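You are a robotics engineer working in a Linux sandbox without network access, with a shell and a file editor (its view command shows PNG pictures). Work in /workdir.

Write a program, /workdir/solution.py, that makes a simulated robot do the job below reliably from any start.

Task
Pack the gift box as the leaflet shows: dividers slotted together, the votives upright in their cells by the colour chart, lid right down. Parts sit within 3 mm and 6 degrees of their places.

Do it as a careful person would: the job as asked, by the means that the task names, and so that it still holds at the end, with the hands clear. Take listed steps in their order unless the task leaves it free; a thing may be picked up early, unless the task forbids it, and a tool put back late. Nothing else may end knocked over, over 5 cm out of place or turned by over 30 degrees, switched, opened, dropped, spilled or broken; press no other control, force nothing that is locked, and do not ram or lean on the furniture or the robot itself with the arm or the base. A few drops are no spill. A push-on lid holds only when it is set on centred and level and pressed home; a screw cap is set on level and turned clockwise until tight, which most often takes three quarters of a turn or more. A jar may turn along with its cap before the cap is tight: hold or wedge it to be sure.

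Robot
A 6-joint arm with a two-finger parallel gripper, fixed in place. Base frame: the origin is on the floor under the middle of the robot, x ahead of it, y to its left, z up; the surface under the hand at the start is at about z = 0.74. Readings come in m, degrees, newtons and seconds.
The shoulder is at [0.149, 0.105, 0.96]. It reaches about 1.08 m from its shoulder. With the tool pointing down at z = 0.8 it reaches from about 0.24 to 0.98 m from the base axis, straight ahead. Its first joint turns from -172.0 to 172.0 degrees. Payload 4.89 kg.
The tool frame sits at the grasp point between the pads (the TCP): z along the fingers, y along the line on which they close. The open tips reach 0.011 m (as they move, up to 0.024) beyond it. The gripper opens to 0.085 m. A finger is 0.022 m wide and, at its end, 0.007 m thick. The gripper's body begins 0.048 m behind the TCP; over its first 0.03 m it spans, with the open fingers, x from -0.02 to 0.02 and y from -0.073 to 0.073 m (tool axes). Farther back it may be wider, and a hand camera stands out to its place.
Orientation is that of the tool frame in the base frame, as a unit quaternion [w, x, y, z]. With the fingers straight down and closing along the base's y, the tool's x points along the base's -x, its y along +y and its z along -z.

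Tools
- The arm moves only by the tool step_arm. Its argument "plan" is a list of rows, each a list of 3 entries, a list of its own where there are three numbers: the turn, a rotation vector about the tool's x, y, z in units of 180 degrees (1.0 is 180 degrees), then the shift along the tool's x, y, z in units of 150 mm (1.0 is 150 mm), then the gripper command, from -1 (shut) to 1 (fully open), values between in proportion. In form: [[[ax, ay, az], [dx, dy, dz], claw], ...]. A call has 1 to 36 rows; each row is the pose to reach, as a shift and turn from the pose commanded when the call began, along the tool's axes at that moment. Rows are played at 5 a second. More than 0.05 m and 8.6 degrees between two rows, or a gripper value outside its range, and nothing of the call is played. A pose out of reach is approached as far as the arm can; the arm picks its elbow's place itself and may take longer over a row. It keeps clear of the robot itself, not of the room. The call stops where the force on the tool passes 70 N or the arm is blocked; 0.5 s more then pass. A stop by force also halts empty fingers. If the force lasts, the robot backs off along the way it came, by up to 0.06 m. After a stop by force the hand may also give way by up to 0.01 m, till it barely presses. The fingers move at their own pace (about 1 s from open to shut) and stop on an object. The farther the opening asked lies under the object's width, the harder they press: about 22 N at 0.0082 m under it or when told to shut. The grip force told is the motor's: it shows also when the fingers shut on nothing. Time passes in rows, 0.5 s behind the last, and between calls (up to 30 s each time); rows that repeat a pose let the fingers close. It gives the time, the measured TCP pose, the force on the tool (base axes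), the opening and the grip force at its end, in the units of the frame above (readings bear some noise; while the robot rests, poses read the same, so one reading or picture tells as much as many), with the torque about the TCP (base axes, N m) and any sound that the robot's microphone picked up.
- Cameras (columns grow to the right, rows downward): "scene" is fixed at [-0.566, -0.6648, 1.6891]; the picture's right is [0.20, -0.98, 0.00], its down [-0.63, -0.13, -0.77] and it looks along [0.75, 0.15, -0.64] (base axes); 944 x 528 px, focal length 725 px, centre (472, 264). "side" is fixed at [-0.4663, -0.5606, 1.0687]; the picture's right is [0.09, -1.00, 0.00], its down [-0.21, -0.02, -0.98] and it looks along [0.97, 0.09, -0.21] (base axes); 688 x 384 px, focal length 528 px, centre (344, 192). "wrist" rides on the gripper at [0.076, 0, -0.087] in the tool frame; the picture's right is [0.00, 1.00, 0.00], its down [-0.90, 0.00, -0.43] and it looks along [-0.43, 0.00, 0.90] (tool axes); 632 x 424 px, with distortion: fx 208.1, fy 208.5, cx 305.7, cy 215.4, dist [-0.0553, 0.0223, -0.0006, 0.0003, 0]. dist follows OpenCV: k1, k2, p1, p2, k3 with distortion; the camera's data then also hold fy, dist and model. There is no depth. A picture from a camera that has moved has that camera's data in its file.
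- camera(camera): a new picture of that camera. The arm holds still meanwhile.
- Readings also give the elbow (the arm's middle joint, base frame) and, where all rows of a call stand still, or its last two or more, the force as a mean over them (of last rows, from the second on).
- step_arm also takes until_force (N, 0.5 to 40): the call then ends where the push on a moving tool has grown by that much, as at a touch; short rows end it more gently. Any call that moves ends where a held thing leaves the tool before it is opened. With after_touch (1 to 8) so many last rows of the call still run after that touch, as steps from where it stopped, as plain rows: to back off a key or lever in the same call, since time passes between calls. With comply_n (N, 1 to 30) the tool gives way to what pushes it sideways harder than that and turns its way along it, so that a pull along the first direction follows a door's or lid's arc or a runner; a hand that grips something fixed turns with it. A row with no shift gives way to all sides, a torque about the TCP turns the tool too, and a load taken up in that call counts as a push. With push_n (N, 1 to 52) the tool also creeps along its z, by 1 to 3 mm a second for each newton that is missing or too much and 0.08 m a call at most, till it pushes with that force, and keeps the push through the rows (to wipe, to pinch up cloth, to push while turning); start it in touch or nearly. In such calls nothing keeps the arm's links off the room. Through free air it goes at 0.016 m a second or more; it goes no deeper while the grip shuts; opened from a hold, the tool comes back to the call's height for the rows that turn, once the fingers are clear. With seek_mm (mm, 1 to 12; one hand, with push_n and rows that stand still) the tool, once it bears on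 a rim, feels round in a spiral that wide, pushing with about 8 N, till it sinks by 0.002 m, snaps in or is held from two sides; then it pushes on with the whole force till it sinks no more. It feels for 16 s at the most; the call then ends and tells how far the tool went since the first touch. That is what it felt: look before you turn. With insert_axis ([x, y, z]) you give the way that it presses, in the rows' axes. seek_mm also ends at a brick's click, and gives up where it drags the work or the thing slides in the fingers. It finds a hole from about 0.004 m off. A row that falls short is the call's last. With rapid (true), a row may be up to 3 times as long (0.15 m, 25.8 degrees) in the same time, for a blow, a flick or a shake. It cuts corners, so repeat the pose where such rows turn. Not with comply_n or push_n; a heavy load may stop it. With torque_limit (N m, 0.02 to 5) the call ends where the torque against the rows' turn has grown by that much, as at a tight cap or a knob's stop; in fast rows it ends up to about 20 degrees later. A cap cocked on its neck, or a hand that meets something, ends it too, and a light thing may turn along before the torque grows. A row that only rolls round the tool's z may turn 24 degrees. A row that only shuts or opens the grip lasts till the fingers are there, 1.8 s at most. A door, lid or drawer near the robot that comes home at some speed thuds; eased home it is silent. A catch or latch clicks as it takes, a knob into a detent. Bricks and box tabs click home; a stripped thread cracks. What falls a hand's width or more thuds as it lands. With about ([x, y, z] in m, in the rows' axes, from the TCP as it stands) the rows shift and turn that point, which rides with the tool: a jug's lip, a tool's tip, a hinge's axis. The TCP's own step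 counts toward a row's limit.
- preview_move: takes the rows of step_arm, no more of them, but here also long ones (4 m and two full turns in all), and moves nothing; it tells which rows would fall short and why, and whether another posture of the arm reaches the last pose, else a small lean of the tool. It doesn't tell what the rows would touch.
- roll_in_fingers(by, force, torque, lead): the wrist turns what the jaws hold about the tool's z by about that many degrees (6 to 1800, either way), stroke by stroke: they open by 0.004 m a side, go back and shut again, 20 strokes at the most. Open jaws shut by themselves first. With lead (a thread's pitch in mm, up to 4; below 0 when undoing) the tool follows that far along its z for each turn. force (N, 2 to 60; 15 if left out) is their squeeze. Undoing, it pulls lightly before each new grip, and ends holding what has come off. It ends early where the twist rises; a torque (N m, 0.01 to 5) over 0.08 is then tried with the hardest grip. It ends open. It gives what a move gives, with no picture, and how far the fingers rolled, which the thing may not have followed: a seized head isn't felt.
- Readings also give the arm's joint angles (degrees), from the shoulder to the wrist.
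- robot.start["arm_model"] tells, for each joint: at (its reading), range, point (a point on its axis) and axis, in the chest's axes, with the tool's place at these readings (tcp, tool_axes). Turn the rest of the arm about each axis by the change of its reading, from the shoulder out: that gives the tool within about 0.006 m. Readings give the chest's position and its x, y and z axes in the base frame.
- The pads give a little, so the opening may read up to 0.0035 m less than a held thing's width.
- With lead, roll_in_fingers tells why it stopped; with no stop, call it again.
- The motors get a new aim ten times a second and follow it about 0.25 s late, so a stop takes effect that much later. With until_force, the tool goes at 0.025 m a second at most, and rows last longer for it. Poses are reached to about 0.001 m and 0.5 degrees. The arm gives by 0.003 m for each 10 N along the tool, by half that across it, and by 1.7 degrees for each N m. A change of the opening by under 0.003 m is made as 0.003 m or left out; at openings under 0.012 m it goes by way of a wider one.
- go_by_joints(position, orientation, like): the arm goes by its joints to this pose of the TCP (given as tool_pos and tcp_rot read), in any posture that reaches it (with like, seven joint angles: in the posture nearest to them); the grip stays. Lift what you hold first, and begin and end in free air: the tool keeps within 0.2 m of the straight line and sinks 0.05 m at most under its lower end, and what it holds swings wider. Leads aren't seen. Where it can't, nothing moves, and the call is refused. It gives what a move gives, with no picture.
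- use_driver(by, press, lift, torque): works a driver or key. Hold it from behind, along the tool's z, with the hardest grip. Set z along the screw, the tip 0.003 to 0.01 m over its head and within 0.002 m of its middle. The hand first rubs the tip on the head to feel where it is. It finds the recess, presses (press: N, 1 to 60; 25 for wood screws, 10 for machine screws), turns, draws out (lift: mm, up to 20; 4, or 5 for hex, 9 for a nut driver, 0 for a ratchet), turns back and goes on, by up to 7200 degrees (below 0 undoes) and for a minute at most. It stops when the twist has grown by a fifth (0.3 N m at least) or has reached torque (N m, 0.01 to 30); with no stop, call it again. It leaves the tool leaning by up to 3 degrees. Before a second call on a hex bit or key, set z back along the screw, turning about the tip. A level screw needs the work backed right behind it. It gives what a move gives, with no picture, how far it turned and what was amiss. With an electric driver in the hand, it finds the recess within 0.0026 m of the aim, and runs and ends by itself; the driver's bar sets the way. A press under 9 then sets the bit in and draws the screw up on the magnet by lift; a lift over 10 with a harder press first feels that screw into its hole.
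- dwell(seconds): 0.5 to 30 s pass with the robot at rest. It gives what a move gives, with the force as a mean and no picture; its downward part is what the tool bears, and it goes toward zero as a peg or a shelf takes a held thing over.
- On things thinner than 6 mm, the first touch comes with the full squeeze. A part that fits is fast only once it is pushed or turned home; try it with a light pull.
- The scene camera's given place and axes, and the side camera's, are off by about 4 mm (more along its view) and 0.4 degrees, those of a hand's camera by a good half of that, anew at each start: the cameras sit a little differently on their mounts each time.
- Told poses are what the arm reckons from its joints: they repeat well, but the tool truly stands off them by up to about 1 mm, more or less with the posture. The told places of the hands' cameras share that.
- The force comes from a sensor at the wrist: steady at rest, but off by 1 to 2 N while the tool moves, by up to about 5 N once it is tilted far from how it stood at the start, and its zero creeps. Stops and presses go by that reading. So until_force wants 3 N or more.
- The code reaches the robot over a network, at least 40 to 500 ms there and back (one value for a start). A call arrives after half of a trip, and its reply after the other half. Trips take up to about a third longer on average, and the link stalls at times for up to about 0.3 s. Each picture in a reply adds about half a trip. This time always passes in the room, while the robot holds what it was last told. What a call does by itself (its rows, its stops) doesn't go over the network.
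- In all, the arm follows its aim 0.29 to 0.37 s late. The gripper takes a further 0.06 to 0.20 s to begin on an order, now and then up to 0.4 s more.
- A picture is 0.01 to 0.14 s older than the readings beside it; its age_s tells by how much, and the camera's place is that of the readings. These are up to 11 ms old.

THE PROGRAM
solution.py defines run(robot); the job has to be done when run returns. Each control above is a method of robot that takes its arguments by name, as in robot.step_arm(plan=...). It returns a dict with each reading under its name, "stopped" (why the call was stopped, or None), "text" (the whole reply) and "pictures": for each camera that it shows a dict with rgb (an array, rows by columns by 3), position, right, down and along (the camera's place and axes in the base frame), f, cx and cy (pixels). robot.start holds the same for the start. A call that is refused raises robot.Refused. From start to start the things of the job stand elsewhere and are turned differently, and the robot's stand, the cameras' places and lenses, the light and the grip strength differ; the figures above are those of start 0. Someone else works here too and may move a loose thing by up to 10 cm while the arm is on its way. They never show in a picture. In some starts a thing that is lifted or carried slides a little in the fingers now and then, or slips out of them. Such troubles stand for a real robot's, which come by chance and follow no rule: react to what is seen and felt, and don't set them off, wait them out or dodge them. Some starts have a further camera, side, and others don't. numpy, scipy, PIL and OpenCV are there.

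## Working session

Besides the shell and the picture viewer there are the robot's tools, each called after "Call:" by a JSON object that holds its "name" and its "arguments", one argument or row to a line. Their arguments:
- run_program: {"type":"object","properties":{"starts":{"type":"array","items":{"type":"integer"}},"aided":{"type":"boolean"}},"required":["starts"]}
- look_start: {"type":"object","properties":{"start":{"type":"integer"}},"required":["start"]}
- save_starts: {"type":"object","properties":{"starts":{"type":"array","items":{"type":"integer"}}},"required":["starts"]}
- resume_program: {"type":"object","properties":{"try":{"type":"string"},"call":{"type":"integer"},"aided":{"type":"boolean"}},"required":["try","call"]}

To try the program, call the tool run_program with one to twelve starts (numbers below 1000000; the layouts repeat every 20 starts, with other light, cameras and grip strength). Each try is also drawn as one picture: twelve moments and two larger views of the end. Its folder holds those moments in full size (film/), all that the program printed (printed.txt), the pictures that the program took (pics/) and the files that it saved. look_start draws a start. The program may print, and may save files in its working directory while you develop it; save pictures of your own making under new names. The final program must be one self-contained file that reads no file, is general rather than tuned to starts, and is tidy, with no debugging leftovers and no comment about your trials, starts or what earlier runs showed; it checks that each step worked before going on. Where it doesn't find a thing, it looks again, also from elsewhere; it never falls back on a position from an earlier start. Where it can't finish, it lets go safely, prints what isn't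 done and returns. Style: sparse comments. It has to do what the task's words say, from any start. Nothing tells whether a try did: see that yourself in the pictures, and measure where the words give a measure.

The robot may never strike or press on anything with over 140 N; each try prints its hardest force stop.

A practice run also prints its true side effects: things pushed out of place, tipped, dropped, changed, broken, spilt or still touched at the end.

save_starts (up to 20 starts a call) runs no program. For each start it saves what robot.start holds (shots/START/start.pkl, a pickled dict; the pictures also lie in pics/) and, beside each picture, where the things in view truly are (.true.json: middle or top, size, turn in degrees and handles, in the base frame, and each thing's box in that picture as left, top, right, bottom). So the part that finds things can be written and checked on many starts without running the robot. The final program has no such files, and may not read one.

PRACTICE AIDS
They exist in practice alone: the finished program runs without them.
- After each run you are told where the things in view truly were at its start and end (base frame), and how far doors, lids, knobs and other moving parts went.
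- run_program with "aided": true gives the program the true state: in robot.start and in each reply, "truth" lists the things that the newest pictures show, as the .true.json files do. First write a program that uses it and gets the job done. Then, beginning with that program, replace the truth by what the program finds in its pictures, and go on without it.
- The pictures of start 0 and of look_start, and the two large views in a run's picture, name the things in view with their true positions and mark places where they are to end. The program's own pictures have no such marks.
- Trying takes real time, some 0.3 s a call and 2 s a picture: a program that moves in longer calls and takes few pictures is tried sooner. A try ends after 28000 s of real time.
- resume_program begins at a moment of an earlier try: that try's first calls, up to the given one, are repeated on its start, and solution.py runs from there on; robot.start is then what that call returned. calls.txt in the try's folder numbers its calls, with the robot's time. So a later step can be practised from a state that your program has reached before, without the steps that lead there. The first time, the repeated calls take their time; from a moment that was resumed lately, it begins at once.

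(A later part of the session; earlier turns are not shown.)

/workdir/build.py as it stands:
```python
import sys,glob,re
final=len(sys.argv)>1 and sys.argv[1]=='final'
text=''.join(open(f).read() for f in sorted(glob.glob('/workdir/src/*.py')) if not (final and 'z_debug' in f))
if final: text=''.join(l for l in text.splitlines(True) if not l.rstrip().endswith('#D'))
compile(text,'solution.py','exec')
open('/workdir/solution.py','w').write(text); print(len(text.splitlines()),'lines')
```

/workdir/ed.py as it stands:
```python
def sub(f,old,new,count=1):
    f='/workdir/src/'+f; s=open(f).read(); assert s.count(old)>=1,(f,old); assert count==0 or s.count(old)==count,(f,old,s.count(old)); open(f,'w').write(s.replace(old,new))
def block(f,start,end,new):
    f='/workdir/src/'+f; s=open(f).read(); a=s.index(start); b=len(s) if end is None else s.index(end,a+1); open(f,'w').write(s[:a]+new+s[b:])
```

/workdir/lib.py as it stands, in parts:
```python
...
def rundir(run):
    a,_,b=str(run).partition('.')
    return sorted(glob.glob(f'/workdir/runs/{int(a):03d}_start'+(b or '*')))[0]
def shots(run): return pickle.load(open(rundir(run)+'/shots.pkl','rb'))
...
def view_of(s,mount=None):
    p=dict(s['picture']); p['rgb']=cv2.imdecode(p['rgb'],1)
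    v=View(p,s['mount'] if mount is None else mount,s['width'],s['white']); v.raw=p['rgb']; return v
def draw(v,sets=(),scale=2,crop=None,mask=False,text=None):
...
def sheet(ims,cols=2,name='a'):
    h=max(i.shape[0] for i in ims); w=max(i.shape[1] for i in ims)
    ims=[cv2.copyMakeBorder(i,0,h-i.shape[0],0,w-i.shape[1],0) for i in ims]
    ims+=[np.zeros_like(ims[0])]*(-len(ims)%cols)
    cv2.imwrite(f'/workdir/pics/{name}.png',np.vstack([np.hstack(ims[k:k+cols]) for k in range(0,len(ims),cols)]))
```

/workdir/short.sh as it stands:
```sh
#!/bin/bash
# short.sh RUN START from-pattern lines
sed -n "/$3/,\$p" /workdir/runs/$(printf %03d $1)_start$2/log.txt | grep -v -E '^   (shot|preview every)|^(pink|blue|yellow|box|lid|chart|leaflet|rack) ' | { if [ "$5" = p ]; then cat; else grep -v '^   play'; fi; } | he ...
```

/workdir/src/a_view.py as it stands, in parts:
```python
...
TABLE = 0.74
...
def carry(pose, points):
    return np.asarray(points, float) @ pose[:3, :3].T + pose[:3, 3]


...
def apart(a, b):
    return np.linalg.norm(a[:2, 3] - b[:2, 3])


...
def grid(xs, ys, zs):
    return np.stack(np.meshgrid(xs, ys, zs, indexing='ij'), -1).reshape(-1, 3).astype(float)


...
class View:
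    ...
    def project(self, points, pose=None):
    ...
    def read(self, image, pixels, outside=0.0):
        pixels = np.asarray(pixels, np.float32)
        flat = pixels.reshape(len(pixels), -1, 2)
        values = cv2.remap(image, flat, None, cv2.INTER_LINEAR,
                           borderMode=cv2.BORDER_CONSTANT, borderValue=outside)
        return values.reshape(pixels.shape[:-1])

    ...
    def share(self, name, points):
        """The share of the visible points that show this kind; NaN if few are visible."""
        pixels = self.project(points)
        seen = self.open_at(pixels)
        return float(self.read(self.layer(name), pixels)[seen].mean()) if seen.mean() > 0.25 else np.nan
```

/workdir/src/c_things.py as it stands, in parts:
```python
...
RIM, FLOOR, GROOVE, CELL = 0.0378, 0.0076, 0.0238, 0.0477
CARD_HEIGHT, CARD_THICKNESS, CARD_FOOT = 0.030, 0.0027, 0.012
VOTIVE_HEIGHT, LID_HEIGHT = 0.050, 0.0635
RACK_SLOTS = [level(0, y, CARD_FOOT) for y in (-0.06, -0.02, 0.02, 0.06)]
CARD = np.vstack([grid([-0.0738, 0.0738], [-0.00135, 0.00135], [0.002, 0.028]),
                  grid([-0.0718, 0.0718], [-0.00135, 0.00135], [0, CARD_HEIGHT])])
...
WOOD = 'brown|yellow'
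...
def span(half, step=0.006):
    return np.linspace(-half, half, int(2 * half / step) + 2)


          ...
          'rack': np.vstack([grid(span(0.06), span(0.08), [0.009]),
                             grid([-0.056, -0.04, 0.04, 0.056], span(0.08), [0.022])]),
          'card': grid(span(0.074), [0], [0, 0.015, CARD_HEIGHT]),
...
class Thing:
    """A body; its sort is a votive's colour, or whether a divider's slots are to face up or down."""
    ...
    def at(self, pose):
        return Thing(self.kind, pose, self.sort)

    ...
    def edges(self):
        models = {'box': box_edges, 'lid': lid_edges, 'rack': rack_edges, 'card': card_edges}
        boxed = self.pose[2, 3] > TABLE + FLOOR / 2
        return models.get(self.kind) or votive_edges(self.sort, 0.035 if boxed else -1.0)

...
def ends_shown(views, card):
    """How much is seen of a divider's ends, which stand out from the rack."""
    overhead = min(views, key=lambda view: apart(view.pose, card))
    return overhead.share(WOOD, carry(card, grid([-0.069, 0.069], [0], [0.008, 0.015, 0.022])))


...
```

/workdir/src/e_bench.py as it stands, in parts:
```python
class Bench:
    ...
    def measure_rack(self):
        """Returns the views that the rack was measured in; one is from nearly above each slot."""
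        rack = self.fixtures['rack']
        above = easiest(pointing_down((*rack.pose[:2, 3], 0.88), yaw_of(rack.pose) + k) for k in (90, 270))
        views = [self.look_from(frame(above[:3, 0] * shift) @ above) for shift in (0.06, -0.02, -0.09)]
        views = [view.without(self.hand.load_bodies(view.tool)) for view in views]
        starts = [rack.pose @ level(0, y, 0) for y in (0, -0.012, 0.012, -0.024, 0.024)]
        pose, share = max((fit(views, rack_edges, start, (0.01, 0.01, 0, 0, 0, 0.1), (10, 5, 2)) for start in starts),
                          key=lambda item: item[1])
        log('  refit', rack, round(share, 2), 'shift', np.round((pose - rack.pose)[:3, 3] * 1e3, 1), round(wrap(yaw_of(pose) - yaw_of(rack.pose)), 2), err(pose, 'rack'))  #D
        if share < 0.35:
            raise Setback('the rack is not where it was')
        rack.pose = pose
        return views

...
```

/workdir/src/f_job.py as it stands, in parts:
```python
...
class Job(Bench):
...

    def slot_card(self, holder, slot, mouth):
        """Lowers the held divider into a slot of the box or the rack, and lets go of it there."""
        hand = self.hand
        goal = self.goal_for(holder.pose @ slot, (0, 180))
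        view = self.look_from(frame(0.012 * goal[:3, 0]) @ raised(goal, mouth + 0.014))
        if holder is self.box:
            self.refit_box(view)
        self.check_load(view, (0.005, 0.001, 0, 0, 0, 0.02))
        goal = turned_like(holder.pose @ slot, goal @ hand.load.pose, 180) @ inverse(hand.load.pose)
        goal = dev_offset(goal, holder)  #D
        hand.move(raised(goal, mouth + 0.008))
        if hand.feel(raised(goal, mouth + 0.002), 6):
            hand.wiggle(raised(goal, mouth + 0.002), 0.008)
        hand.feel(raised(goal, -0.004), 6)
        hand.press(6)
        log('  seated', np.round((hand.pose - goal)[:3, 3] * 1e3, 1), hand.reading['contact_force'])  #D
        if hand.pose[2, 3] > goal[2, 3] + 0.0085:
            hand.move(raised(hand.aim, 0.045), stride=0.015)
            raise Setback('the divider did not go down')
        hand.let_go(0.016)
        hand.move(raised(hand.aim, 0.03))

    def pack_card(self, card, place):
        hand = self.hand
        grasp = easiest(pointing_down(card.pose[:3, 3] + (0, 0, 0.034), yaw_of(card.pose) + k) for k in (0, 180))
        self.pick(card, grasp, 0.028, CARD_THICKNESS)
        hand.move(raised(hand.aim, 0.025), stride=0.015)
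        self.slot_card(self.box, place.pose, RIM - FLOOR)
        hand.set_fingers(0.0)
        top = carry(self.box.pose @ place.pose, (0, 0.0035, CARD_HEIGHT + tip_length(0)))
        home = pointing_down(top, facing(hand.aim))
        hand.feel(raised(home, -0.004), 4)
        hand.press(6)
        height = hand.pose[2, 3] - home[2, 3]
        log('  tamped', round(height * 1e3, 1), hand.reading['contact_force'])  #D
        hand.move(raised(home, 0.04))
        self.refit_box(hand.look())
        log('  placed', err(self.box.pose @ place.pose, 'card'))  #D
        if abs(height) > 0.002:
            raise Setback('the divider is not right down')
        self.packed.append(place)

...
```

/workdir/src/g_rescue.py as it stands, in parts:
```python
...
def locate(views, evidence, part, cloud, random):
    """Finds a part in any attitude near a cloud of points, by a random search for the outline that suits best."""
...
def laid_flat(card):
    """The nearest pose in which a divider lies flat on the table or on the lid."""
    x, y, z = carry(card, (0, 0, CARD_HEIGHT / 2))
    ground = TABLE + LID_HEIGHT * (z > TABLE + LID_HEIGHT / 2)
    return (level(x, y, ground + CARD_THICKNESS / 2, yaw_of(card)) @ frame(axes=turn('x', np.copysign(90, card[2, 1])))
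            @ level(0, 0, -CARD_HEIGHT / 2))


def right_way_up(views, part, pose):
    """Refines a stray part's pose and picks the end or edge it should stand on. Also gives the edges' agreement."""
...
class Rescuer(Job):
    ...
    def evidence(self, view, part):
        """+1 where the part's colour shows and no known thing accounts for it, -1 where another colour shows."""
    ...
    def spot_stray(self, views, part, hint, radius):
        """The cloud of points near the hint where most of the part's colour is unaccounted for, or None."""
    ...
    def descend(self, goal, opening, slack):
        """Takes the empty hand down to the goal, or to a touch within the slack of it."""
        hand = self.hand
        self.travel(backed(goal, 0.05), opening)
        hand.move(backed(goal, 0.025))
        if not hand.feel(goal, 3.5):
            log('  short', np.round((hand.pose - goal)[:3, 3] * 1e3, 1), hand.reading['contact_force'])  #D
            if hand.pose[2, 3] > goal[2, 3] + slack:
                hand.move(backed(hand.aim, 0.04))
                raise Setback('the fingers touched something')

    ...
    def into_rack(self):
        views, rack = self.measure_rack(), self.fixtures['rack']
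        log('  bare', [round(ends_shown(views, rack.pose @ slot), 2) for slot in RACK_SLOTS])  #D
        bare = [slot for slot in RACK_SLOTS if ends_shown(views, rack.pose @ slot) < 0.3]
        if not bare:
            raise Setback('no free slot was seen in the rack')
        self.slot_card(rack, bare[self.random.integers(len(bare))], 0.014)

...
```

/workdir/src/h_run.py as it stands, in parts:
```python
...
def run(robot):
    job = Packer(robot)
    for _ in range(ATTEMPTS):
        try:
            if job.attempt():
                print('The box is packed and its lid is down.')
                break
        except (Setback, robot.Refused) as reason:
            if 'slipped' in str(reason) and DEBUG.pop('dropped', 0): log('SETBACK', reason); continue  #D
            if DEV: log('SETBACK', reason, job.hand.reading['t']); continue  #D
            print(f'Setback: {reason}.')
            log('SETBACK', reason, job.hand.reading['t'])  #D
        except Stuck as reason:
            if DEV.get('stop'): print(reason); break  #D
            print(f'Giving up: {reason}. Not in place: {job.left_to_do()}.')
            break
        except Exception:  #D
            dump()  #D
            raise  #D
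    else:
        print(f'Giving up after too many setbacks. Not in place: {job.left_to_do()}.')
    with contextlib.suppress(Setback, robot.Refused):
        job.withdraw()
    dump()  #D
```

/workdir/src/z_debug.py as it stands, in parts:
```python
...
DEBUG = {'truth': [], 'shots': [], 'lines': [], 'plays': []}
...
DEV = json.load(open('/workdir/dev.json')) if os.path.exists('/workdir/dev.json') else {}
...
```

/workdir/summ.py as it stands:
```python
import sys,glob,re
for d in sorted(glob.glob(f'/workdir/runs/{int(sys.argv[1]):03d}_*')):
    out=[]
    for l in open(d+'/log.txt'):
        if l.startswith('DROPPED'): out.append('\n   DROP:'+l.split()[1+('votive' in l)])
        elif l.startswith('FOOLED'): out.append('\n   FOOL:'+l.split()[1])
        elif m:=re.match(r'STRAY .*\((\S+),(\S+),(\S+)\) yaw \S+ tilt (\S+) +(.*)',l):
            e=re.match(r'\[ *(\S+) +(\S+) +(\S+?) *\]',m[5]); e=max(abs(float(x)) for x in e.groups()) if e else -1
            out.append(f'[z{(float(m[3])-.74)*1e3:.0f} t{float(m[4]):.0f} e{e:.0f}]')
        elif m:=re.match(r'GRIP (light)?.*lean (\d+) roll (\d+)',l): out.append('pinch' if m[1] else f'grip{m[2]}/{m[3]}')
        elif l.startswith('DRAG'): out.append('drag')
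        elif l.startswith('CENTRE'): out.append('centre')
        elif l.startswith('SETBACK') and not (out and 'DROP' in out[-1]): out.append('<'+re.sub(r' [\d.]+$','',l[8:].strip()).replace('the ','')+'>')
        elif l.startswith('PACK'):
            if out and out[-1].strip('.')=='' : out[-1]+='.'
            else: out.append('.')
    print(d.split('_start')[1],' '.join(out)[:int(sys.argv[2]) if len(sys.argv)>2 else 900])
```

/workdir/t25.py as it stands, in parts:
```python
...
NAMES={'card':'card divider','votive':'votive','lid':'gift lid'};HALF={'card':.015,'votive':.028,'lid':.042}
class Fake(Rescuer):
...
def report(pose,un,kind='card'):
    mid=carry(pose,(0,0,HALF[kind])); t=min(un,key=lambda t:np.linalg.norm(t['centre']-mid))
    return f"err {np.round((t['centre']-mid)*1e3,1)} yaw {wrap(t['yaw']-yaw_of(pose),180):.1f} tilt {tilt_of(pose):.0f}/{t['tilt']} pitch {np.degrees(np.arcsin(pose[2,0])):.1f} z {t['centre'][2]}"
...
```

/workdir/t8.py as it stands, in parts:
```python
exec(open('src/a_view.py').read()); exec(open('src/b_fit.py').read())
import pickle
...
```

```bash
cd /workdir && ./short.sh 24 40 'GRIP  ' 14 n 200 | grep -v option; echo; ./short.sh 24 41 'STRAY' 70 n 180 | grep -v -E 'option|slot |refit|density'; echo;  ./short.sh 24 45 'STRAY' 32 n 180 | grep -v -E 'option|refit|density'
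```

```text
GRIP  3.73 0.024 [0.    0.    0.037] lean 50 roll 40
  grip 0.0027 36.8
  refit rack 0.62 shift [-0.3  0.3  0. ] -0.05 #60 [truth-est [ 0.3 -1.   0. ] yaw -0.2 tilt 0]
  bare [0.77, 0.65, 0.0, 0.0]
  held 0.97 [0.9 0.1 0. ] [0.   0.   0.08] #61 [truth-est [-0.5 -1.6 -9.6] yaw -0.2 tilt 0]
   pressed 0.0 [-0.9, 0.0, 5.5]
  seated [-0.1 -0.2  9.7] [-0.9, 0.0, 5.5]
SETBACK the divider did not go down 257.1
  refit rack 0.61 shift [ 0.2 -0.2  0. ] 0.13 #64 [truth-est [ 0.  -0.8  0. ] yaw -0.3 tilt 0]
  bare [0.33, 0.36, 0.0, 0.0]
  held 1.0 [-0.1  0.   0. ] [-0.   -0.   -0.02] #65 [truth-est [ 0.  -0.6 -9.1] yaw -0.2 tilt 0]
   pressed 0.0 [-1.1, 0.6, 5.4]
  seated [-0.1 -0.2  9.7] [-1.1, 0.6, 5.4]
SETBACK the divider did not go down 285.0

STRAY divider (slots up) (0.4928,-0.2096,0.7632) yaw 20.71 tilt 88.5  [-0.5  0.6 -0.6] yaw 0.3 tilt 91]
GRIP  3.13 0.024 [-0.04   0.     0.037] lean 49 roll 40
  grip 0.0032 16.7
  bare [1.0, 0.93, 1.0, 0.0]
  held 1.0 [-1.4 -0.1  0. ] [0.   0.   0.23] #35 [truth-est [ 3.2  1.5 -7.3] yaw 0.4 tilt 9]
   pressed -0.4 [-1.1, 1.4, 5.3]
  seated [ 0.3 -2.5 11.2] [-1.1, 1.4, 5.3]
SETBACK the divider did not go down 137.3
  bare [1.0, 1.0, 1.0, 0.0]
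  held 1.0 [-1.6  0.1  0. ] [ 0.   -0.   -0.23] #39 [truth-est [  3.6   2.6 -11.6] yaw -0.2 tilt 1]
   pressed -0.3 [-1.1, 1.0, 5.7]
  seated [ 0.1 -1.5 10.9] [-1.1, 1.0, 5.7]
SETBACK the divider did not go down 164.0
  bare [1.0, 0.98, 1.0, 0.0]
  held 1.0 [-0.2 -0.   0. ] [ 0.   -0.    0.03] #43 [truth-est [  2.9   2.1 -12.7] yaw 0.4 tilt 2]
   pressed -1.3 [-0.9, 1.1, 5.3]
   pressed 0.0 [-1.7, 1.6, 8.0]
  seated [ 0.6 -1.8  9.2] [-1.7, 1.6, 8.0]
SETBACK the divider did not go down 192.1
  bare [1.0, 0.97, 1.0, 0.0]
  held 1.0 [1. 0. 0.] [0. 0. 0.] #47 [truth-est [ 2.7  1.7 -9.5] yaw 0.3 tilt 0]
   pressed -1.1 [-0.3, 0.5, 5.6]
   pressed 0.0 [-0.2, 0.5, 5.5]
  seated [ 0.7 -0.7  7.4] [-0.2, 0.5, 5.5]
  flat 0.97 0.54 89.6 [  4.7  -8.  -10. ]
  slots [0.74 0.5 ] 0.97
STRAY divider (slots up) (0.5206,-0.1669,0.7514) yaw 27.67 tilt 0.4  [-0.6  0.8  0.6] yaw 0.3 tilt 0]
GRIP  5.33 0.024 [0.    0.    0.037] lean 0 roll 0
  grip 0.0024 16.6
  bare [1.0, 0.98, 1.0, 0.0]
  held 1.0 [0.3 0.1 0. ] [-0.   -0.    0.06] #69 [truth-est [0.4 0.9 0.8] yaw 0.3 tilt 0]
   pressed -0.1 [-0.7, 0.1, 5.7]
  seated [ 0.1  0.1 -0.3] [-0.7, 0.1, 5.7]
SETBACK the divider (slots up) was not found 360.6
  flat 0.92 0.43 89.2 [  2.1 -10.3 -10.9]
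  slots [0.9  0.61] 0.92

STRAY divider (slots up) (0.5032,-0.0668,0.7627) yaw 37.53 tilt 1.9  [-0.6 -0.9 -0.7] yaw 0.5 tilt 0]
GRIP  5.13 0.014 [0.    0.    0.037] lean 2 roll 0
  grip 0.0026 25.3
  bare [1.0, 0.95, 1.0, 0.0]
  held 1.0 [-0.3  0.2  0. ] [ 0.   -0.   -0.22] #39 [truth-est [ 0.2 -0.8 -0.3] yaw 0.2 tilt 1]
   pressed -0.1 [-1.1, 0.7, 4.7]
  seated [ 0.4 -0.4  0.5] [-1.1, 0.7, 4.7]
  slot -0.06 1.0 1.0 [0.01 0.   0.08 0.02 0.02 0.01] 1.3 #46 [truth-est [-0.1  0.   0. ] yaw -0.0 tilt 180]
  slot -0.02 0.99 0.92 [0.02 0.02 0.01 0.01 0.03 0.01] 0.7 #46 [truth-est [-0.4 -0.6 -0.1] yaw -0.1 tilt 180]
  slot 0.02 0.87 1.0 [0.25 0.37 0.37 0.38 0.21 0.24] 0.6 #46 [truth-est [-0.8 -0.2 -0. ] yaw 0.1 tilt 0]
  slot 0.06 0.98 0.42 [0.31 0.41 0.24 0.32] 0.2 #46 [truth-est [ 0.1 -0.9 -0. ] yaw -0.2 tilt 0]
  flat 0.99 0.36 89.1 [-12.8  14.9 -41.1]
  slots [0.43 0.85] 0.99
STRAY divider (slots up) (0.5066,-0.0504,0.7525) yaw 38.22 tilt 0.9  [ 0.5 -0.8 -0.5] yaw -0.2 tilt 0]
GRIP  5.33 0.024 [0.    0.    0.037] lean 1 roll 0
  grip 0.0026 25.2
  bare [1.0, 0.86, 1.0, 0.0]
  held 1.0 [-0.6  0.2  0. ] [ 0.    0.   -0.26] #61 [truth-est [ 0.5 -0.9 -0.3] yaw 0.6 tilt 0]
   pressed 0.0 [-0.8, 0.4, 5.8]
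  seated [ 0.6 -0.3  0.5] [-0.8, 0.4, 5.8]
  slot -0.06 1.0 1.0 [0.01 0.01 0.08 0.01 0.02 0.04] 1.1 #68 [truth-est [-0.2  0.3  0.1] yaw -0.1 tilt 180]
```

```bash
cd /workdir && python3 - <<'E'
import sys; sys.path.insert(0,'/workdir')
from ed import *
sub('c_things.py','''    overhead = min(views, key=lambda view: apart(view.pose, card))
    return overhead.share(WOOD, carry(card, grid([-0.069, 0.069], [0], [0.008, 0.015, 0.022])))
''','''    ends = carry(card, grid([-0.069, 0.069], [0], [0.008, 0.015, 0.022]))
    return np.fmax.reduce([view.share(WOOD, ends) for view in views])
''')
sub('a_view.py','''        pixels = np.asarray(pixels, np.float32)
        flat = pixels.reshape(len(pixels), -1, 2)
        values = cv2.remap(image, flat, None,''','''        pixels = np.asarray(pixels, np.float32)
        if not pixels.size:
            return np.zeros(pixels.shape[:-1], np.float32)
        values = cv2.remap(image, pixels.reshape(len(pixels), -1, 2), None,''')
sub('f_job.py',"def slot_card(self, holder, slot, mouth):","def slot_card(self, holder, slot, mouth, slack):")
sub('f_job.py',"goal[2, 3] + 0.0085:","goal[2, 3] + slack:")
sub('f_job.py',"RIM - FLOOR)","RIM - FLOOR, 0.008)")
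sub('g_rescue.py',"len(bare))], 0.014)","len(bare))], 0.018, 0.018)")
sub('e_bench.py','''"""Returns the views that the rack was measured in; one is from nearly above each slot."""''','''"""Returns the views that the rack was measured in."""''')
E
grep -n 'STRAY.*0.76[89]' -B6 -A9 runs/024_start41/log.txt | grep -v -E 'play|option' | cut -c1-170 | head -40; ls runs/024_start41/stray*
```

```text
594-   preview every row is in reach
596-   shot 126
597-  stray density 0.58 0.454 -0.231
598-  flat 0.94 0.29 5.3 [ -0.3  -1.5 -27.8]
599-  slots [3.14 0.18] 0.94
600:STRAY divider (slots up) (0.4893,-0.1895,0.7692) yaw 34.63 tilt 92.6  [ 1.1 -0.2 -5.5] yaw -0.6 tilt 90]
602-   preview every row is in reach
603-GRIP light 2.37 0.046 [-0.02   0.02   0.015] lean 5 roll 0
607-   shot 127
609-   shot 128
--
662-   preview every row is in reach
664-   shot 139
665-  stray density 0.57 0.45 -0.227
666-  flat 0.87 0.32 5.7 [ -3.1  -0.  -26.9]
667-  slots [3.25 0.26] 0.87
668:STRAY divider (slots up) (0.4883,-0.1847,0.7683) yaw -148.57 tilt 91.8  [ 0.9  0.5 -4.8] yaw -0.4 tilt 90]
670-   preview every row is in reach
671-GRIP light 2.52 0.046 [ 0.    -0.022  0.015] lean 5 roll 0
675-   shot 140
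677-   shot 141
runs/024_start41/stray123.pkl
runs/024_start41/stray136.pkl
runs/024_start41/stray25.pkl
runs/024_start41/stray59.pkl
runs/024_start41/stray81.pkl
runs/024_start41/stray96.pkl
```

```bash
cd /workdir && cat > t31.py <<'E'
from t25 import *
d=rundir(sys.argv[1]); c=pickle.load(open(f'{d}/stray{sys.argv[2]}.pkl','rb')); S=shots(sys.argv[1]); ss=S[c['first']:c['first']+c['count']]
views=[view_of(s) for s in ss]; job=Fake([Thing(**t) for t in c['things']]); part=Thing(**c['part']); rng=np.random.default_rng(1)
un=[t for s in ss for t in s['truth'] if t['name']==NAMES[part.kind]]
cloud=job.spot_stray(views,part,c['spot'],0.2); print(DEBUG['lines'][-1])
for k in range(3):
    p0=locate(views,[job.evidence(v,part) for v in views],part,cloud,rng); pose,share=right_way_up(views,part,p0)
    print(report(p0,un,part.kind),'|',report(pose,un,part.kind),round(share,2))
ims=[]
for v in views:
    x,y=v.project(carry(pose,(0,0,.015))).astype(int); x=np.clip(x,110,520); y=np.clip(y,80,340)
    ims.append(draw(v,[(carry(pose,e.points)[::3],(0,0,255)) for e in part.at(pose).edges(v,pose)]+[(carry(pose,CARD),(255,0,0))]*(part.kind=='card'),3,(x-110,y-80,x+110,y+80)))
sheet(ims,2)
E
python3 t31.py 24.41 123
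```

```text
  stray density 0.58 0.454 -0.231
err [ 0.4  0.4 -0.2] yaw 0.0 tilt 103/90 pitch 0.7 z 0.763 | err [ 1.1 -0.2 -5.5] yaw -0.6 tilt 93/90 pitch 4.6 z 0.763 0.94
err [ 0.4  0.5 -0.6] yaw -0.0 tilt 78/90 pitch 0.9 z 0.763 | err [ 1.1 -0.3 -5.5] yaw -0.7 tilt 93/90 pitch 4.6 z 0.763 0.94
err [ 0.1  0.2 -0.7] yaw -0.2 tilt 77/90 pitch -0.9 z 0.763 | err [ 1.1 -0.2 -5.5] yaw -0.6 tilt 93/90 pitch -4.6 z 0.763 0.94
```

View /workdir/pics/a.png

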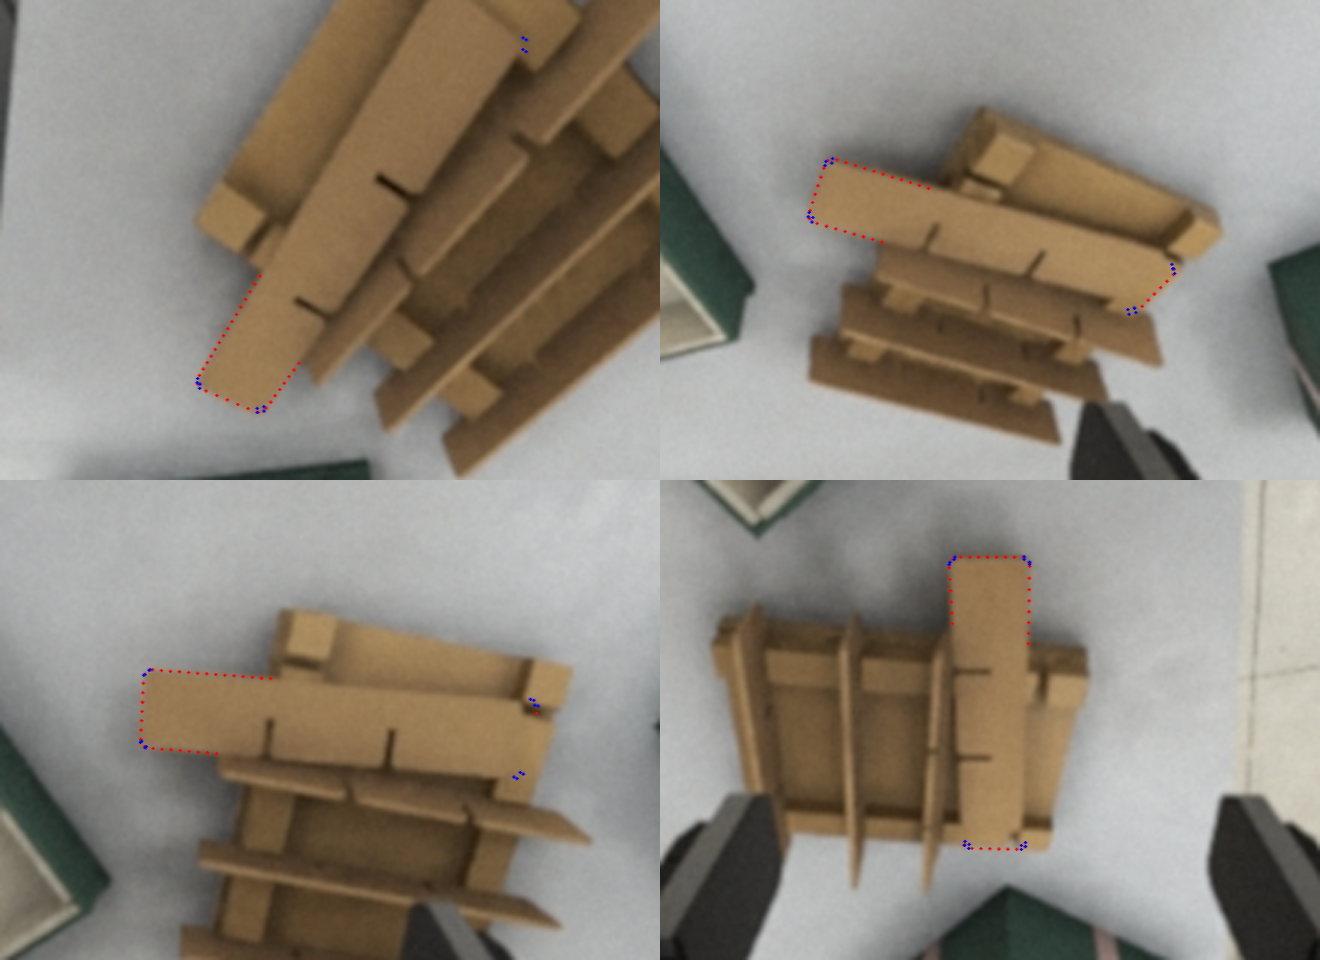

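```bash
cd /workdir && python3 - <<'E'
import sys; sys.path.insert(0,'/workdir')
from ed import *
sub('g_rescue.py','lies flat on the table or on the lid."""','lies flat on the table, the rack or the lid."""')
sub('g_rescue.py',"ground = TABLE + LID_HEIGHT * (z > TABLE + LID_HEIGHT / 2)","ground = min(TABLE + np.array([0, RAILS, LID_HEIGHT]), key=lambda height: abs(height - z))")
sub('c_things.py',"VOTIVE_HEIGHT, LID_HEIGHT = 0.050, 0.0635","VOTIVE_HEIGHT, LID_HEIGHT, RAILS = 0.050, 0.0635, 0.022")
sub('c_things.py',"span(0.08), [0.022])","span(0.08), [RAILS])")
E
python3 t31.py 24.41 123;python3 t31.py 24.41 136; python3 t25.py '[23,24]' card 2>&1 | cut -c1-150 | awk 'NR%3!=0' | sed 's/stray density//'; python3 build.py
```

```text
  stray density 0.58 0.454 -0.231
err [ 0.4  0.4 -0.2] yaw 0.0 tilt 103/90 pitch 0.7 z 0.763 | err [ 0.4  0.5 -0.3] yaw 0.2 tilt 90/90 pitch 0.0 z 0.763 0.95
err [ 0.4  0.5 -0.6] yaw -0.0 tilt 78/90 pitch 0.9 z 0.763 | err [ 0.4  0.5 -0.3] yaw 0.2 tilt 90/90 pitch -0.0 z 0.763 0.95
err [ 0.1  0.2 -0.7] yaw -0.2 tilt 77/90 pitch -0.9 z 0.763 | err [ 0.4  0.5 -0.3] yaw 0.2 tilt 90/90 pitch 0.0 z 0.763 0.95
  stray density 0.57 0.45 -0.227
err [-0.1  0.8 -0.2] yaw 0.7 tilt 104/90 pitch -0.0 z 0.763 | err [ 0.5  0.9 -0.3] yaw 0.2 tilt 90/90 pitch -0.0 z 0.763 0.89
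err [-0.6  1.1  0.5] yaw 0.8 tilt 104/90 pitch 0.5 z 0.763 | err [ 0.5  1.  -0.3] yaw 0.2 tilt 90/90 pitch -0.0 z 0.763 0.89
err [-0.3  1.2  0.4] yaw 0.7 tilt 76/90 pitch 0.5 z 0.763 | err [ 0.5  1.  -0.3] yaw 0.2 tilt 90/90 pitch 0.0 z 0.763 0.89
023_start47/stray46.pkl 1    0.6 0.613 -0.276 [ 0.661 -0.258  0.763] 92
     err [-0.1 -0.1  0.4] yaw -0.1 tilt 92/92 pitch -8.3 z 0.763 0.95 ['  flat 0.95 0.55 8.5 [ 0.4 -0.6  1.1]']
023_start47/stray62.pkl 1    0.81 0.923 -0.13 [ 0.905 -0.139  0.805] 90
     err [ 0.2 -0.8  0.2] yaw 0.1 tilt 90/90 pitch 0.0 z 0.805 0.99 ['  flat 0.99 0.99 0.4 [ 0.1 -0.1 -0.6]']
023_start48/stray23.pkl 1    0.64 0.396 -0.125 [ 0.431 -0.116  0.753] 93
     err [-0.7  0.  -0.5] yaw -0.3 tilt 91/93 pitch 8.7 z 0.753 0.96 ['  flat 0.96 0.21 9.1 [ 0.2  2.6 10.1]']
023_start48/stray39.pkl 1    0.72 0.694 -0.066 [ 0.716 -0.029  0.805] 90
     err [-0.8  0.6  0.2] yaw -0.3 tilt 90/90 pitch 0.0 z 0.805 0.98 ['  flat 0.99 0.98 0.7 [ 0.2 -0.  -1.3]']
023_start48/stray73.pkl 1    0.04 0.446 -0.181 [ 0.464 -0.174  0.777] 0
     err [-0.7  0.  -0.7] yaw -0.5 tilt 0/0 pitch 0.1 z 0.777 0.96 ['  flat 0.96 0.07 89.8 [  5.2 -12.5   0.7]']
023_start54/stray23.pkl 1    0.12 0.462 -0.293 [ 0.478 -0.242  0.777] 0
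     err [ 0.8 -1.  -1.5] yaw -0.6 tilt 1/0 pitch 1.2 z 0.777 0.88 ['  flat 0.88 0.22 89.7 [-15.6   5.5 -30.2]']
023_start54/stray48.pkl 1    0.08 0.466 -0.286 [ 0.481 -0.237  0.777] 0
     err [ 0.6 -0.5  0.4] yaw 0.2 tilt 0/0 pitch -0.2 z 0.777 0.94 ['  flat 0.94 0.3 90.0 [-14.5   0.3 -28.3]']
024_start40/stray34.pkl 1    0.67 0.509 -0.311 [ 0.53  -0.271  0.768] 95
     err [-0.1 -0.6 -0.5] yaw -0.4 tilt 98/95 pitch -11.6 z 0.768 0.99 ['  flat 0.99 0.25 14.3 [-0.8 -2.7 -7.2]']
024_start40/stray51.pkl 2    0.82 0.776 -0.122 [ 0.802 -0.103  0.805] 90
     err [ 0.1 -0.9  0.2] yaw -0.4 tilt 90/90 pitch 0.0 z 0.805 0.97 ['  flat 0.99 0.97 0.4 [ 0.  -0.1 -0.3]']
024_start41/stray25.pkl 1    0.62 0.44 -0.213 [ 0.487 -0.195  0.763] 91
     err [-0.5  0.6 -0.6] yaw 0.3 tilt 89/91 pitch -7.7 z 0.763 0.99 ['  flat 0.99 0.52 7.9 [ 0.1 -0.7 -0.6]']
024_start41/stray59.pkl 1    0.01 0.46 -0.199 [ 0.52  -0.166  0.767] 0
     err [-0.6  0.8  0.6] yaw 0.3 tilt 0/0 pitch -0.1 z 0.767 0.97 ['  flat 0.97 0.34 89.6 [ 4.5 -8.1 12. ]']
024_start41/stray81.pkl 1    0.0 0.317 -0.368 [ 0.518 -0.168  0.767] 0
024_start41/stray123.pkl 1    0.58 0.454 -0.231 [ 0.499 -0.202  0.763] 90
     err [ 0.4  0.5 -0.3] yaw 0.2 tilt 90/90 pitch -0.0 z 0.763 0.95 ['  flat 0.95 0.95 5.3 [ 0.9 -0.5 -5.8]']
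024_start41/stray136.pkl 1    0.57 0.45 -0.227 [ 0.497 -0.197  0.763] 90
     err [ 0.5  1.  -0.3] yaw 0.2 tilt 90/90 pitch -0.0 z 0.763 0.89 ['  flat 0.92 0.89 1.8 [ 0.  -0.  -0.2]']
024_start42/stray30.pkl 1    0.12 0.587 -0.206 [ 0.616 -0.186  0.777] 0
     err [ 0.2 -0.4  0.2] yaw 0.2 tilt 1/0 pitch -0.5 z 0.777 0.95 ['  flat 0.95 0.12 89.9 [  9.1 -16.8   1.6]']
024_start42/stray61.pkl 1    0.07 0.585 -0.192 [ 0.634 -0.16   0.777] 0
     err [-0.4 -1.   0.2] yaw -0.5 tilt 0/0 pitch -0.0 z 0.777 0.96 ['  flat 0.96 0.14 89.7 [ 12.4 -15.8   1.5]']
024_start42/stray88.pkl 1    0.13 0.553 -0.279 [ 0.56  -0.273  0.788] 21
     err [-0.9 -0.7 -0.4] yaw 0.3 tilt 21/21 pitch 20.8 z 0.788 0.98 ['  flat 0.98 0.04 90.8 [-15.8  10.7  30.4]']
024_start45/stray29.pkl 1    0.04 0.455 -0.105 [ 0.503 -0.068  0.777] 0
     err [-0.6 -0.9 -0.7] yaw 0.5 tilt 2/0 pitch -0.5 z 0.777 0.92 ['  flat 0.92 0.1 88.2 [  6.3  -9.  -29.3]']
024_start45/stray51.pkl 1    0.02 0.457 -0.09 [ 0.507 -0.051  0.767] 0
     err [ 0.5 -0.8 -0.5] yaw -0.2 tilt 1/0 pitch -0.0 z 0.767 0.99 ['  flat 0.99 0.28 89.1 [-12.2  15.7 -19.2]']
024_start45/stray86.pkl 1    0.02 0.484 -0.143 [ 0.515 -0.121  0.777] 8
     err [-0.7 -0.7  0.6] yaw 0.6 tilt 8/8 pitch -8.3 z 0.777 0.97 ['  flat 0.97 0.04 90.2 [ 7.9 -9.1  1.8]']
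024_start45/stray117.pkl 1    0.16 0.481 -0.145 [ 0.516 -0.119  0.776] 8
     err [-0.7 -0.3  0.8] yaw 0.1 tilt 9/8 pitch 9.3 z 0.776 0.95 ['  flat 0.95 0.17 89.7 [ 4.9 -5.3  3. ]']
024_start45/stray139.pkl 1    0.02 0.455 -0.09 [ 0.506 -0.05   0.767] 0
     err [-0.3 -0.1 -0.3] yaw -0.3 tilt 1/0 pitch 0.1 z 0.767 0.94 ['  flat 0.94 0.33 89.2 [ 4.8 -8.7 11. ]']
1773 lines
```

```bash
cd /workdir && echo '{"drop": [["card",0.8,0.05,0.3],["card",0.8,0.1,0.6],["card",0.8,0.2,1.0],["card",0.8,0.2,1.0]], "stop": true}' > dev.json; sed -i "s/            print(f'Giving up after too many.*//;" src/h_run.py; python3 - <<'E'
import sys; sys.path.insert(0,'/workdir')
from ed import *
sub('h_run.py',"    else:\n        print(f'Giving up after","    else:\n        if DEV: job.left_to_do = lambda: ''  #D\n        print(f'Giving up after")
E
python3 build.py
```

```text
1774 lines
```

Call:
{"name": "run_program", "arguments": {
  "starts": [40,41,43,46,49,50],
  "aided": true
}}

```text
start 40: the program ran to its end; ended at 802 s after 510 calls; force stops 0; side effects: none; picture: runs/025_start40/film.png
truly, at the start (base frame, m): gift box middle [0.46, -0.407, 0.76], turned -144.0 degrees; card divider middle [0.534, -0.214, 0.767], turned -118.0 degrees; card divider middle [0.569, -0.233, 0.767], turned -118.0 degrees; card divider middle [0.604, -0.252, 0.767], turned -118.0 degrees; card divider middle [0.64, -0.271, 0.767], turned -118.0 degrees; votive middle [0.305, -0.37, 0.768], turned -127.0 degrees; votive middle [0.328, -0.479, 0.768], turned 71.0 degrees; votive middle [0.443, -0.618, 0.768], turned 114.0 degrees; votive middle [0.244, -0.547, 0.768], turned 35.0 degrees; votive middle [0.316, -0.596, 0.768], turned 55.0 degrees; votive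 middle [0.271, -0.66, 0.768], turned -171.0 degrees; votive middle [0.165, -0.565, 0.768], turned 159.0 degrees; votive middle [0.207, -0.697, 0.768], turned 175.0 degrees; votive middle [0.327, -0.752, 0.768], turned 95.0 degrees; gift lid middle [0.841, -0.164, 0.782], turned 123.0 degrees
truly, at the end (base frame, m): gift box middle [0.459, -0.406, 0.76], turned -144.0 degrees; card divider middle [0.473, -0.426, 0.763], turned -144.0 degrees; card divider middle [0.534, -0.214, 0.767], turned -119.0 degrees; card divider middle [0.604, -0.252, 0.767], turned -119.0 degrees; card divider middle [0.639, -0.271, 0.767], turned -119.0 degrees; votive middle [0.305, -0.37, 0.768], turned -127.0 degrees; votive middle [0.328, -0.479, 0.768], turned 71.0 degrees; votive middle [0.443, -0.618, 0.768], turned 114.0 degrees; votive middle [0.244, -0.547, 0.768], turned 35.0 degrees; votive middle [0.316, -0.596, 0.768], turned 55.0 degrees; votive middle [0.271, -0.66, 0.768], turned -171.0 degrees; votive middle [0.165, -0.565, 0.768], turned 159.0 degrees; votive middle [0.207, -0.697, 0.768], turned 175.0 degrees; votive middle [0.327, -0.752, 0.768], turned 95.0 degrees; gift lid middle [0.846, -0.167, 0.782], turned 123.0 degrees; divider rack middle [0.586, -0.242, 0.751], turned -119.0 degrees
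all is ready again

start 41: the program ran to its end; ended at 885 s after 634 calls; force stops 0; side effects: none; picture: runs/025_start41/film.png
truly, at the start (base frame, m): gift box middle [0.373, -0.367, 0.76], turned 72.0 degrees; card divider middle [0.516, -0.163, 0.767], turned -153.0 degrees; card divider middle [0.534, -0.198, 0.767], turned -153.0 degrees; card divider middle [0.553, -0.234, 0.767], turned -153.0 degrees; card divider middle [0.571, -0.269, 0.767], turned -153.0 degrees; votive middle [0.199, -0.425, 0.768], turned -139.0 degrees; votive middle [0.435, -0.526, 0.768], turned 1.0 degrees; votive middle [0.397, -0.609, 0.768], turned -118.0 degrees; votive middle [0.138, -0.523, 0.768], turned 17.0 degrees; votive middle [0.247, -0.557, 0.768], turned 148.0 degrees; votive middle [0.199, -0.613, 0.768], turned -98.0 degrees; votive middle [0.068, -0.745, 0.768], turned 64.0 degrees; votive middle [0.157, -0.703, 0.768], turned 175.0 degrees; votive middle [0.32, -0.764, 0.768], turned -25.0 degrees; gift lid middle [0.702, -0.037, 0.782], turned 86.0 degrees; divider rack middle [0.544, -0.216, 0.751], turned -153.0 degrees
truly, at the end (base frame, m): gift box middle [0.37, -0.368, 0.76], turned 73.0 degrees; card divider middle [0.518, -0.166, 0.767], turned -153.0 degrees; card divider middle [0.537, -0.203, 0.767], turned -153.0 degrees; card divider middle [0.555, -0.238, 0.767], turned -153.0 degrees; card divider middle [0.573, -0.272, 0.767], turned -153.0 degrees; votive middle [0.199, -0.425, 0.768], turned -139.0 degrees; votive middle [0.435, -0.526, 0.768], turned 1.0 degrees; votive middle [0.397, -0.609, 0.768], turned -118.0 degrees; votive middle [0.138, -0.523, 0.768], turned 17.0 degrees; votive middle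 [0.247, -0.557, 0.768], turned 148.0 degrees; votive middle [0.199, -0.613, 0.768], turned -98.0 degrees; votive middle [0.068, -0.745, 0.768], turned 64.0 degrees; votive middle [0.157, -0.703, 0.768], turned 175.0 degrees; votive middle [0.32, -0.764, 0.768], turned -25.0 degrees; gift lid middle [0.719, -0.038, 0.782], turned 86.0 degrees; divider rack middle [0.545, -0.219, 0.751], turned -153.0 degrees
all is ready again

start 43: the program ran to its end; ended at 1779 s after 1111 calls; force stops 0; side effects: none; picture: runs/025_start43/film.png
truly, at the start (base frame, m): gift box middle [0.453, -0.311, 0.76], turned -135.0 degrees; card divider middle [0.588, -0.191, 0.767], turned -138.0 degrees; card divider middle [0.614, -0.221, 0.767], turned -138.0 degrees; card divider middle [0.641, -0.251, 0.767], turned -138.0 degrees; card divider middle [0.667, -0.281, 0.767], turned -138.0 degrees; votive middle [0.223, -0.393, 0.768], turned 136.0 degrees; votive middle [0.35, -0.239, 0.768], turned 78.0 degrees; votive middle [0.449, -0.483, 0.768], turned -91.0 degrees; votive middle [0.189, -0.445, 0.768], turned -46.0 degrees; votive middle [0.344, -0.453, 0.768], turned -34.0 degrees; votive middle [0.286, -0.52, 0.768], turned -159.0 degrees; votive middle [0.159, -0.601, 0.768], turned 148.0 degrees; votive middle [0.115, -0.495, 0.768], turned 18.0 degrees; votive middle [0.234, -0.673, 0.768], turned 133.0 degrees; gift lid middle [0.775, -0.011, 0.782], turned 111.0 degrees; divider rack middle [0.627, -0.236, 0.751], turned -138.0 degrees
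truly, at the end (base frame, m): gift box middle [0.473, -0.274, 0.76], turned -147.0 degrees; card divider middle [0.487, -0.294, 0.763], turned -147.0 degrees; card divider middle [0.548, -0.239, 0.755], turned 123.0 degrees; card divider middle [0.651, -0.243, 0.767], turned -140.0 degrees; card divider middle [0.669, -0.281, 0.767], turned -141.0 degrees; votive middle [0.223, -0.393, 0.768], turned 136.0 degrees; votive middle [0.349, -0.237, 0.768], turned 79.0 degrees; votive middle [0.449, -0.483, 0.768], turned -91.0 degrees; votive middle [0.189, -0.445, 0.768], turned -46.0 degrees; votive middle [0.344, -0.453, 0.768], turned -34.0 degrees; votive middle [0.286, -0.52, 0.768], turned -159.0 degrees; votive middle [0.159, -0.601, 0.768], turned 148.0 degrees; votive middle [0.115, -0.495, 0.768], turned 18.0 degrees; votive middle [0.234, -0.673, 0.768], turned 133.0 degrees; gift lid middle [0.777, -0.011, 0.782], turned 111.0 degrees; divider rack middle [0.631, -0.235, 0.751], turned -141.0 degrees
Giving up after too many setbacks. Not in place: .

start 46: the program ran to its end; ended at 973 s after 560 calls; force stops 0; side effects: none; picture: runs/025_start46/film.png
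truly, at the start (base frame, m): gift box middle [0.504, -0.424, 0.76], turned 64.0 degrees; card divider middle [0.65, -0.224, 0.767], turned -152.0 degrees; card divider middle [0.669, -0.26, 0.767], turned -152.0 degrees; card divider middle [0.688, -0.295, 0.767], turned -152.0 degrees; card divider middle [0.707, -0.33, 0.767], turned -152.0 degrees; votive middle [0.314, -0.46, 0.768], turned -20.0 degrees; votive middle [0.441, -0.568, 0.768], turned 55.0 degrees; votive middle [0.484, -0.62, 0.768], turned -48.0 degrees; votive middle [0.236, -0.505, 0.768], turned 142.0 degrees; votive middle [0.375, -0.524, 0.768], turned 75.0 degrees; votive middle [0.427, -0.739, 0.768], turned -103.0 degrees; votive middle [0.233, -0.599, 0.768], turned 148.0 degrees; votive middle [0.242, -0.731, 0.768], turned 166.0 degrees; votive middle [0.353, -0.692, 0.768], turned 90.0 degrees; gift lid middle [0.858, -0.113, 0.782], turned -99.0 degrees; divider rack middle [0.678, -0.277, 0.751], turned -152.0 degrees
truly, at the end (base frame, m): gift box middle [0.504, -0.424, 0.76], turned 64.0 degrees; card divider middle [0.65, -0.224, 0.767], turned -151.0 degrees; card divider middle [0.668, -0.258, 0.767], turned -151.0 degrees; card divider middle [0.688, -0.296, 0.767], turned -151.0 degrees; card divider middle [0.707, -0.33, 0.767], turned -151.0 degrees; votive middle [0.314, -0.46, 0.768], turned -20.0 degrees; votive middle [0.441, -0.568, 0.768], turned 55.0 degrees; votive middle [0.484, -0.62, 0.768], turned -48.0 degrees; votive middle [0.236, -0.505, 0.768], turned 142.0 degrees; votive middle [0.375, -0.524, 0.768], turned 75.0 degrees; votive middle [0.427, -0.739, 0.768], turned -103.0 degrees; votive middle [0.233, -0.599, 0.768], turned 148.0 degrees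; votive middle [0.242, -0.731, 0.768], turned 166.0 degrees; votive middle [0.353, -0.692, 0.768], turned 90.0 degrees; gift lid middle [0.872, -0.115, 0.782], turned -99.0 degrees; divider rack middle [0.678, -0.277, 0.751], turned -151.0 degrees
all is ready again

start 49: the program ran to its end; ended at 711 s after 412 calls; force stops 0; side effects: none; picture: runs/025_start49/film.png
truly, at the start (base frame, m): gift box middle [0.445, -0.329, 0.76], turned 63.0 degrees; card divider middle [0.508, -0.097, 0.767], turned -141.0 degrees; card divider middle [0.533, -0.128, 0.767], turned -141.0 degrees; card divider middle [0.558, -0.159, 0.767], turned -141.0 degrees; card divider middle [0.583, -0.19, 0.767], turned -141.0 degrees; votive middle [0.298, -0.411, 0.768], turned -122.0 degrees; votive middle [0.366, -0.476, 0.768], turned -10.0 degrees; votive middle [0.436, -0.568, 0.768], turned -110.0 degrees; votive middle [0.233, -0.462, 0.768], turned 80.0 degrees; votive middle [0.272, -0.585, 0.768], turned -116.0 degrees; votive middle [0.35, -0.626, 0.768], turned 82.0 degrees; votive middle [0.14, -0.542, 0.768], turned 94.0 degrees; votive middle [0.202, -0.683, 0.768], turned 41.0 degrees; votive middle [0.286, -0.695, 0.768], turned -49.0 degrees; gift lid middle [0.822, -0.074, 0.782], turned 134.0 degrees; divider rack middle [0.545, -0.143, 0.751], turned -141.0 degrees
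truly, at the end (base frame, m): 
all is ready again

start 50: the program ran to its end; ended at 956 s after 544 calls; force stops 0; side effects: none; picture: runs/025_start50/film.png
truly, at the start (base frame, m): gift box middle [0.448, -0.226, 0.76], turned -157.0 degrees; card divider middle [0.65, -0.082, 0.767], turned -144.0 degrees; card divider middle [0.674, -0.114, 0.767], turned -144.0 degrees; card divider middle [0.697, -0.146, 0.767], turned -144.0 degrees; card divider middle [0.721, -0.178, 0.767], turned -144.0 degrees; votive middle [0.267, -0.327, 0.768], turned -114.0 degrees; votive middle [0.372, -0.363, 0.768], turned 53.0 degrees; votive middle [0.517, -0.402, 0.768], turned 56.0 degrees; votive middle [0.221, -0.403, 0.768], turned -173.0 degrees; votive middle [0.326, -0.466, 0.768], turned 84.0 degrees; votive middle [0.421, -0.436, 0.768], turned 90.0 degrees; votive middle [0.157, -0.497, 0.768], turned 64.0 degrees; votive middle [0.258, -0.538, 0.768], turned 148.0 degrees; votive middle [0.239, -0.615, 0.768], turned -174.0 degrees; gift lid middle [0.848, 0.049, 0.782], turned 175.0 degrees; colour chart middle [0.384, -0.667, 0.809], turned -154.0 degrees
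truly, at the end (base frame, m): gift box middle [0.45, -0.227, 0.76], turned -157.0 degrees; card divider middle [0.459, -0.249, 0.763], turned -157.0 degrees; card divider middle [0.441, -0.204, 0.763], turned -157.0 degrees; card divider middle [0.429, -0.236, 0.763], turned 113.0 degrees; card divider middle [0.699, -0.147, 0.767], turned 37.0 degrees; votive middle [0.267, -0.327, 0.768], turned -114.0 degrees; votive middle [0.372, -0.363, 0.768], turned 53.0 degrees; votive middle [0.517, -0.402, 0.768], turned 56.0 degrees; votive middle [0.221, -0.403, 0.768], turned -173.0 degrees; votive middle [0.326, -0.466, 0.768], turned 84.0 degrees; votive middle [0.421, -0.436, 0.768], turned 90.0 degrees; votive middle [0.157, -0.497, 0.768], turned 64.0 degrees; votive middle [0.258, -0.538, 0.768], turned 148.0 degrees; votive middle [0.239, -0.615, 0.768], turned -174.0 degrees; gift lid middle [0.857, 0.048, 0.782], turned 176.0 degrees; divider rack middle [0.686, -0.131, 0.751], turned -143.0 degrees
all is ready again
```

```bash
cd /workdir && python3 summ.py 25
```

```text
40 . 
   DROP:divider [z23 t90 e0] pinch [z65 t90 e0] grip50/40 [z0 t1 e1] grip31/30 .. 
   DROP:divider [z1 t0 e1] grip1/0 . 
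   DROP:divider [z40 t0 e1] grip0/0 . 
   DROP:divider [z28 t95 e0] pinch [z65 t90 e0] grip50/40
41 . 
   DROP:divider [z24 t91 e1] pinch [z65 t90 e1] grip50/40 . 
   DROP:divider [z1 t90 e1] drag [z1 t90 e1] pinch [z65 t90 e1] grip50/40 <divider (slots up) slipped out of fingers> [z65 t90 e1] grip50/40 <divider (slots up) slipped out of fingers> [z20 t88 e1] pinch [z65 t90 e1] grip50/40 . 
   DROP:divider [z1 t1 e1] grip1/0 . 
   DROP:divider [z22 t94 e0] pinch [z65 t90 e1] grip50/40
43 . 
   DROP:divider [z28 t105 e0] pinch [z65 t90 e0] grip50/40 . 
   DROP:divider [z22 t0 e0] grip0/0 .. 
   DROP:divider [z1 t1 e1] grip16/15 <grip missed divider (slots up)> [z0 t9 e1] grip9/0 <grip missed divider (slots up)> [z-0 t6 e1] grip6/0 <grip missed divider (slots up)> [z1 t0 e1] grip15/15 <grip missed divider (slots up)> [z0 t8 e1] grip8/0 <grip missed divider (slots up)> [z-0 t7 e0] grip21/0 <grip missed divider (slots up)> [z1 t6 e1] grip6/0 <fingers touched something> [z-2 t7 e2] grip22/0 <grip missed divider (slots up)> [z-0 t6 e0] grip6/0 <fingers touched something> [z0 t6 e0] grip6/0 <fingers touched something> [z36 t167 e6] grip8/15 <grip missed divider (slots up)> [z0 t7 e1] grip7/0 <fingers touched something> [z0 t7 e1] grip7/0 <fingers touched something> [z1 t6 e1] grip6/0 <fingers touched something> [z0 t6 e0] grip6/0 <fingers touched something> [z-0 t7 e0] grip7/0 
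46 . 
   DROP:divider [z23 t90 e1] pinch [z65 t90 e1] grip50/40 . 
   DROP:divider [z29 t108 e0] pinch [z65 t90 e1] grip50/40 . 
   DROP:divider [z1 t1 e1] grip1/0 . 
   DROP:divider [z1 t90 e0] drag [z1 t90 e0] pinch [z65 t90 e1] grip50/40
49 . 
   DROP:divider [z22 t0 e1] grip0/0 . 
   DROP:divider [z42 t0 e1] grip0/0 .. 
   DROP:divider [z1 t1 e0] grip1/0 . 
   DROP:divider [z29 t94 e1] pinch [z65 t90 e1] grip50/40
50 .. 
   DROP:divider [z22 t0 e1] grip0/0 ... 
   DROP:divider [z22 t91 e1] pinch [z65 t90 e0] grip50/40 . 
   DROP:divider [z43 t96 e1] pinch [z65 t90 e0] grip50/40 . 
   DROP:divider [z40 t89 e1] pinch [z65 t90 e0] grip50/40
```

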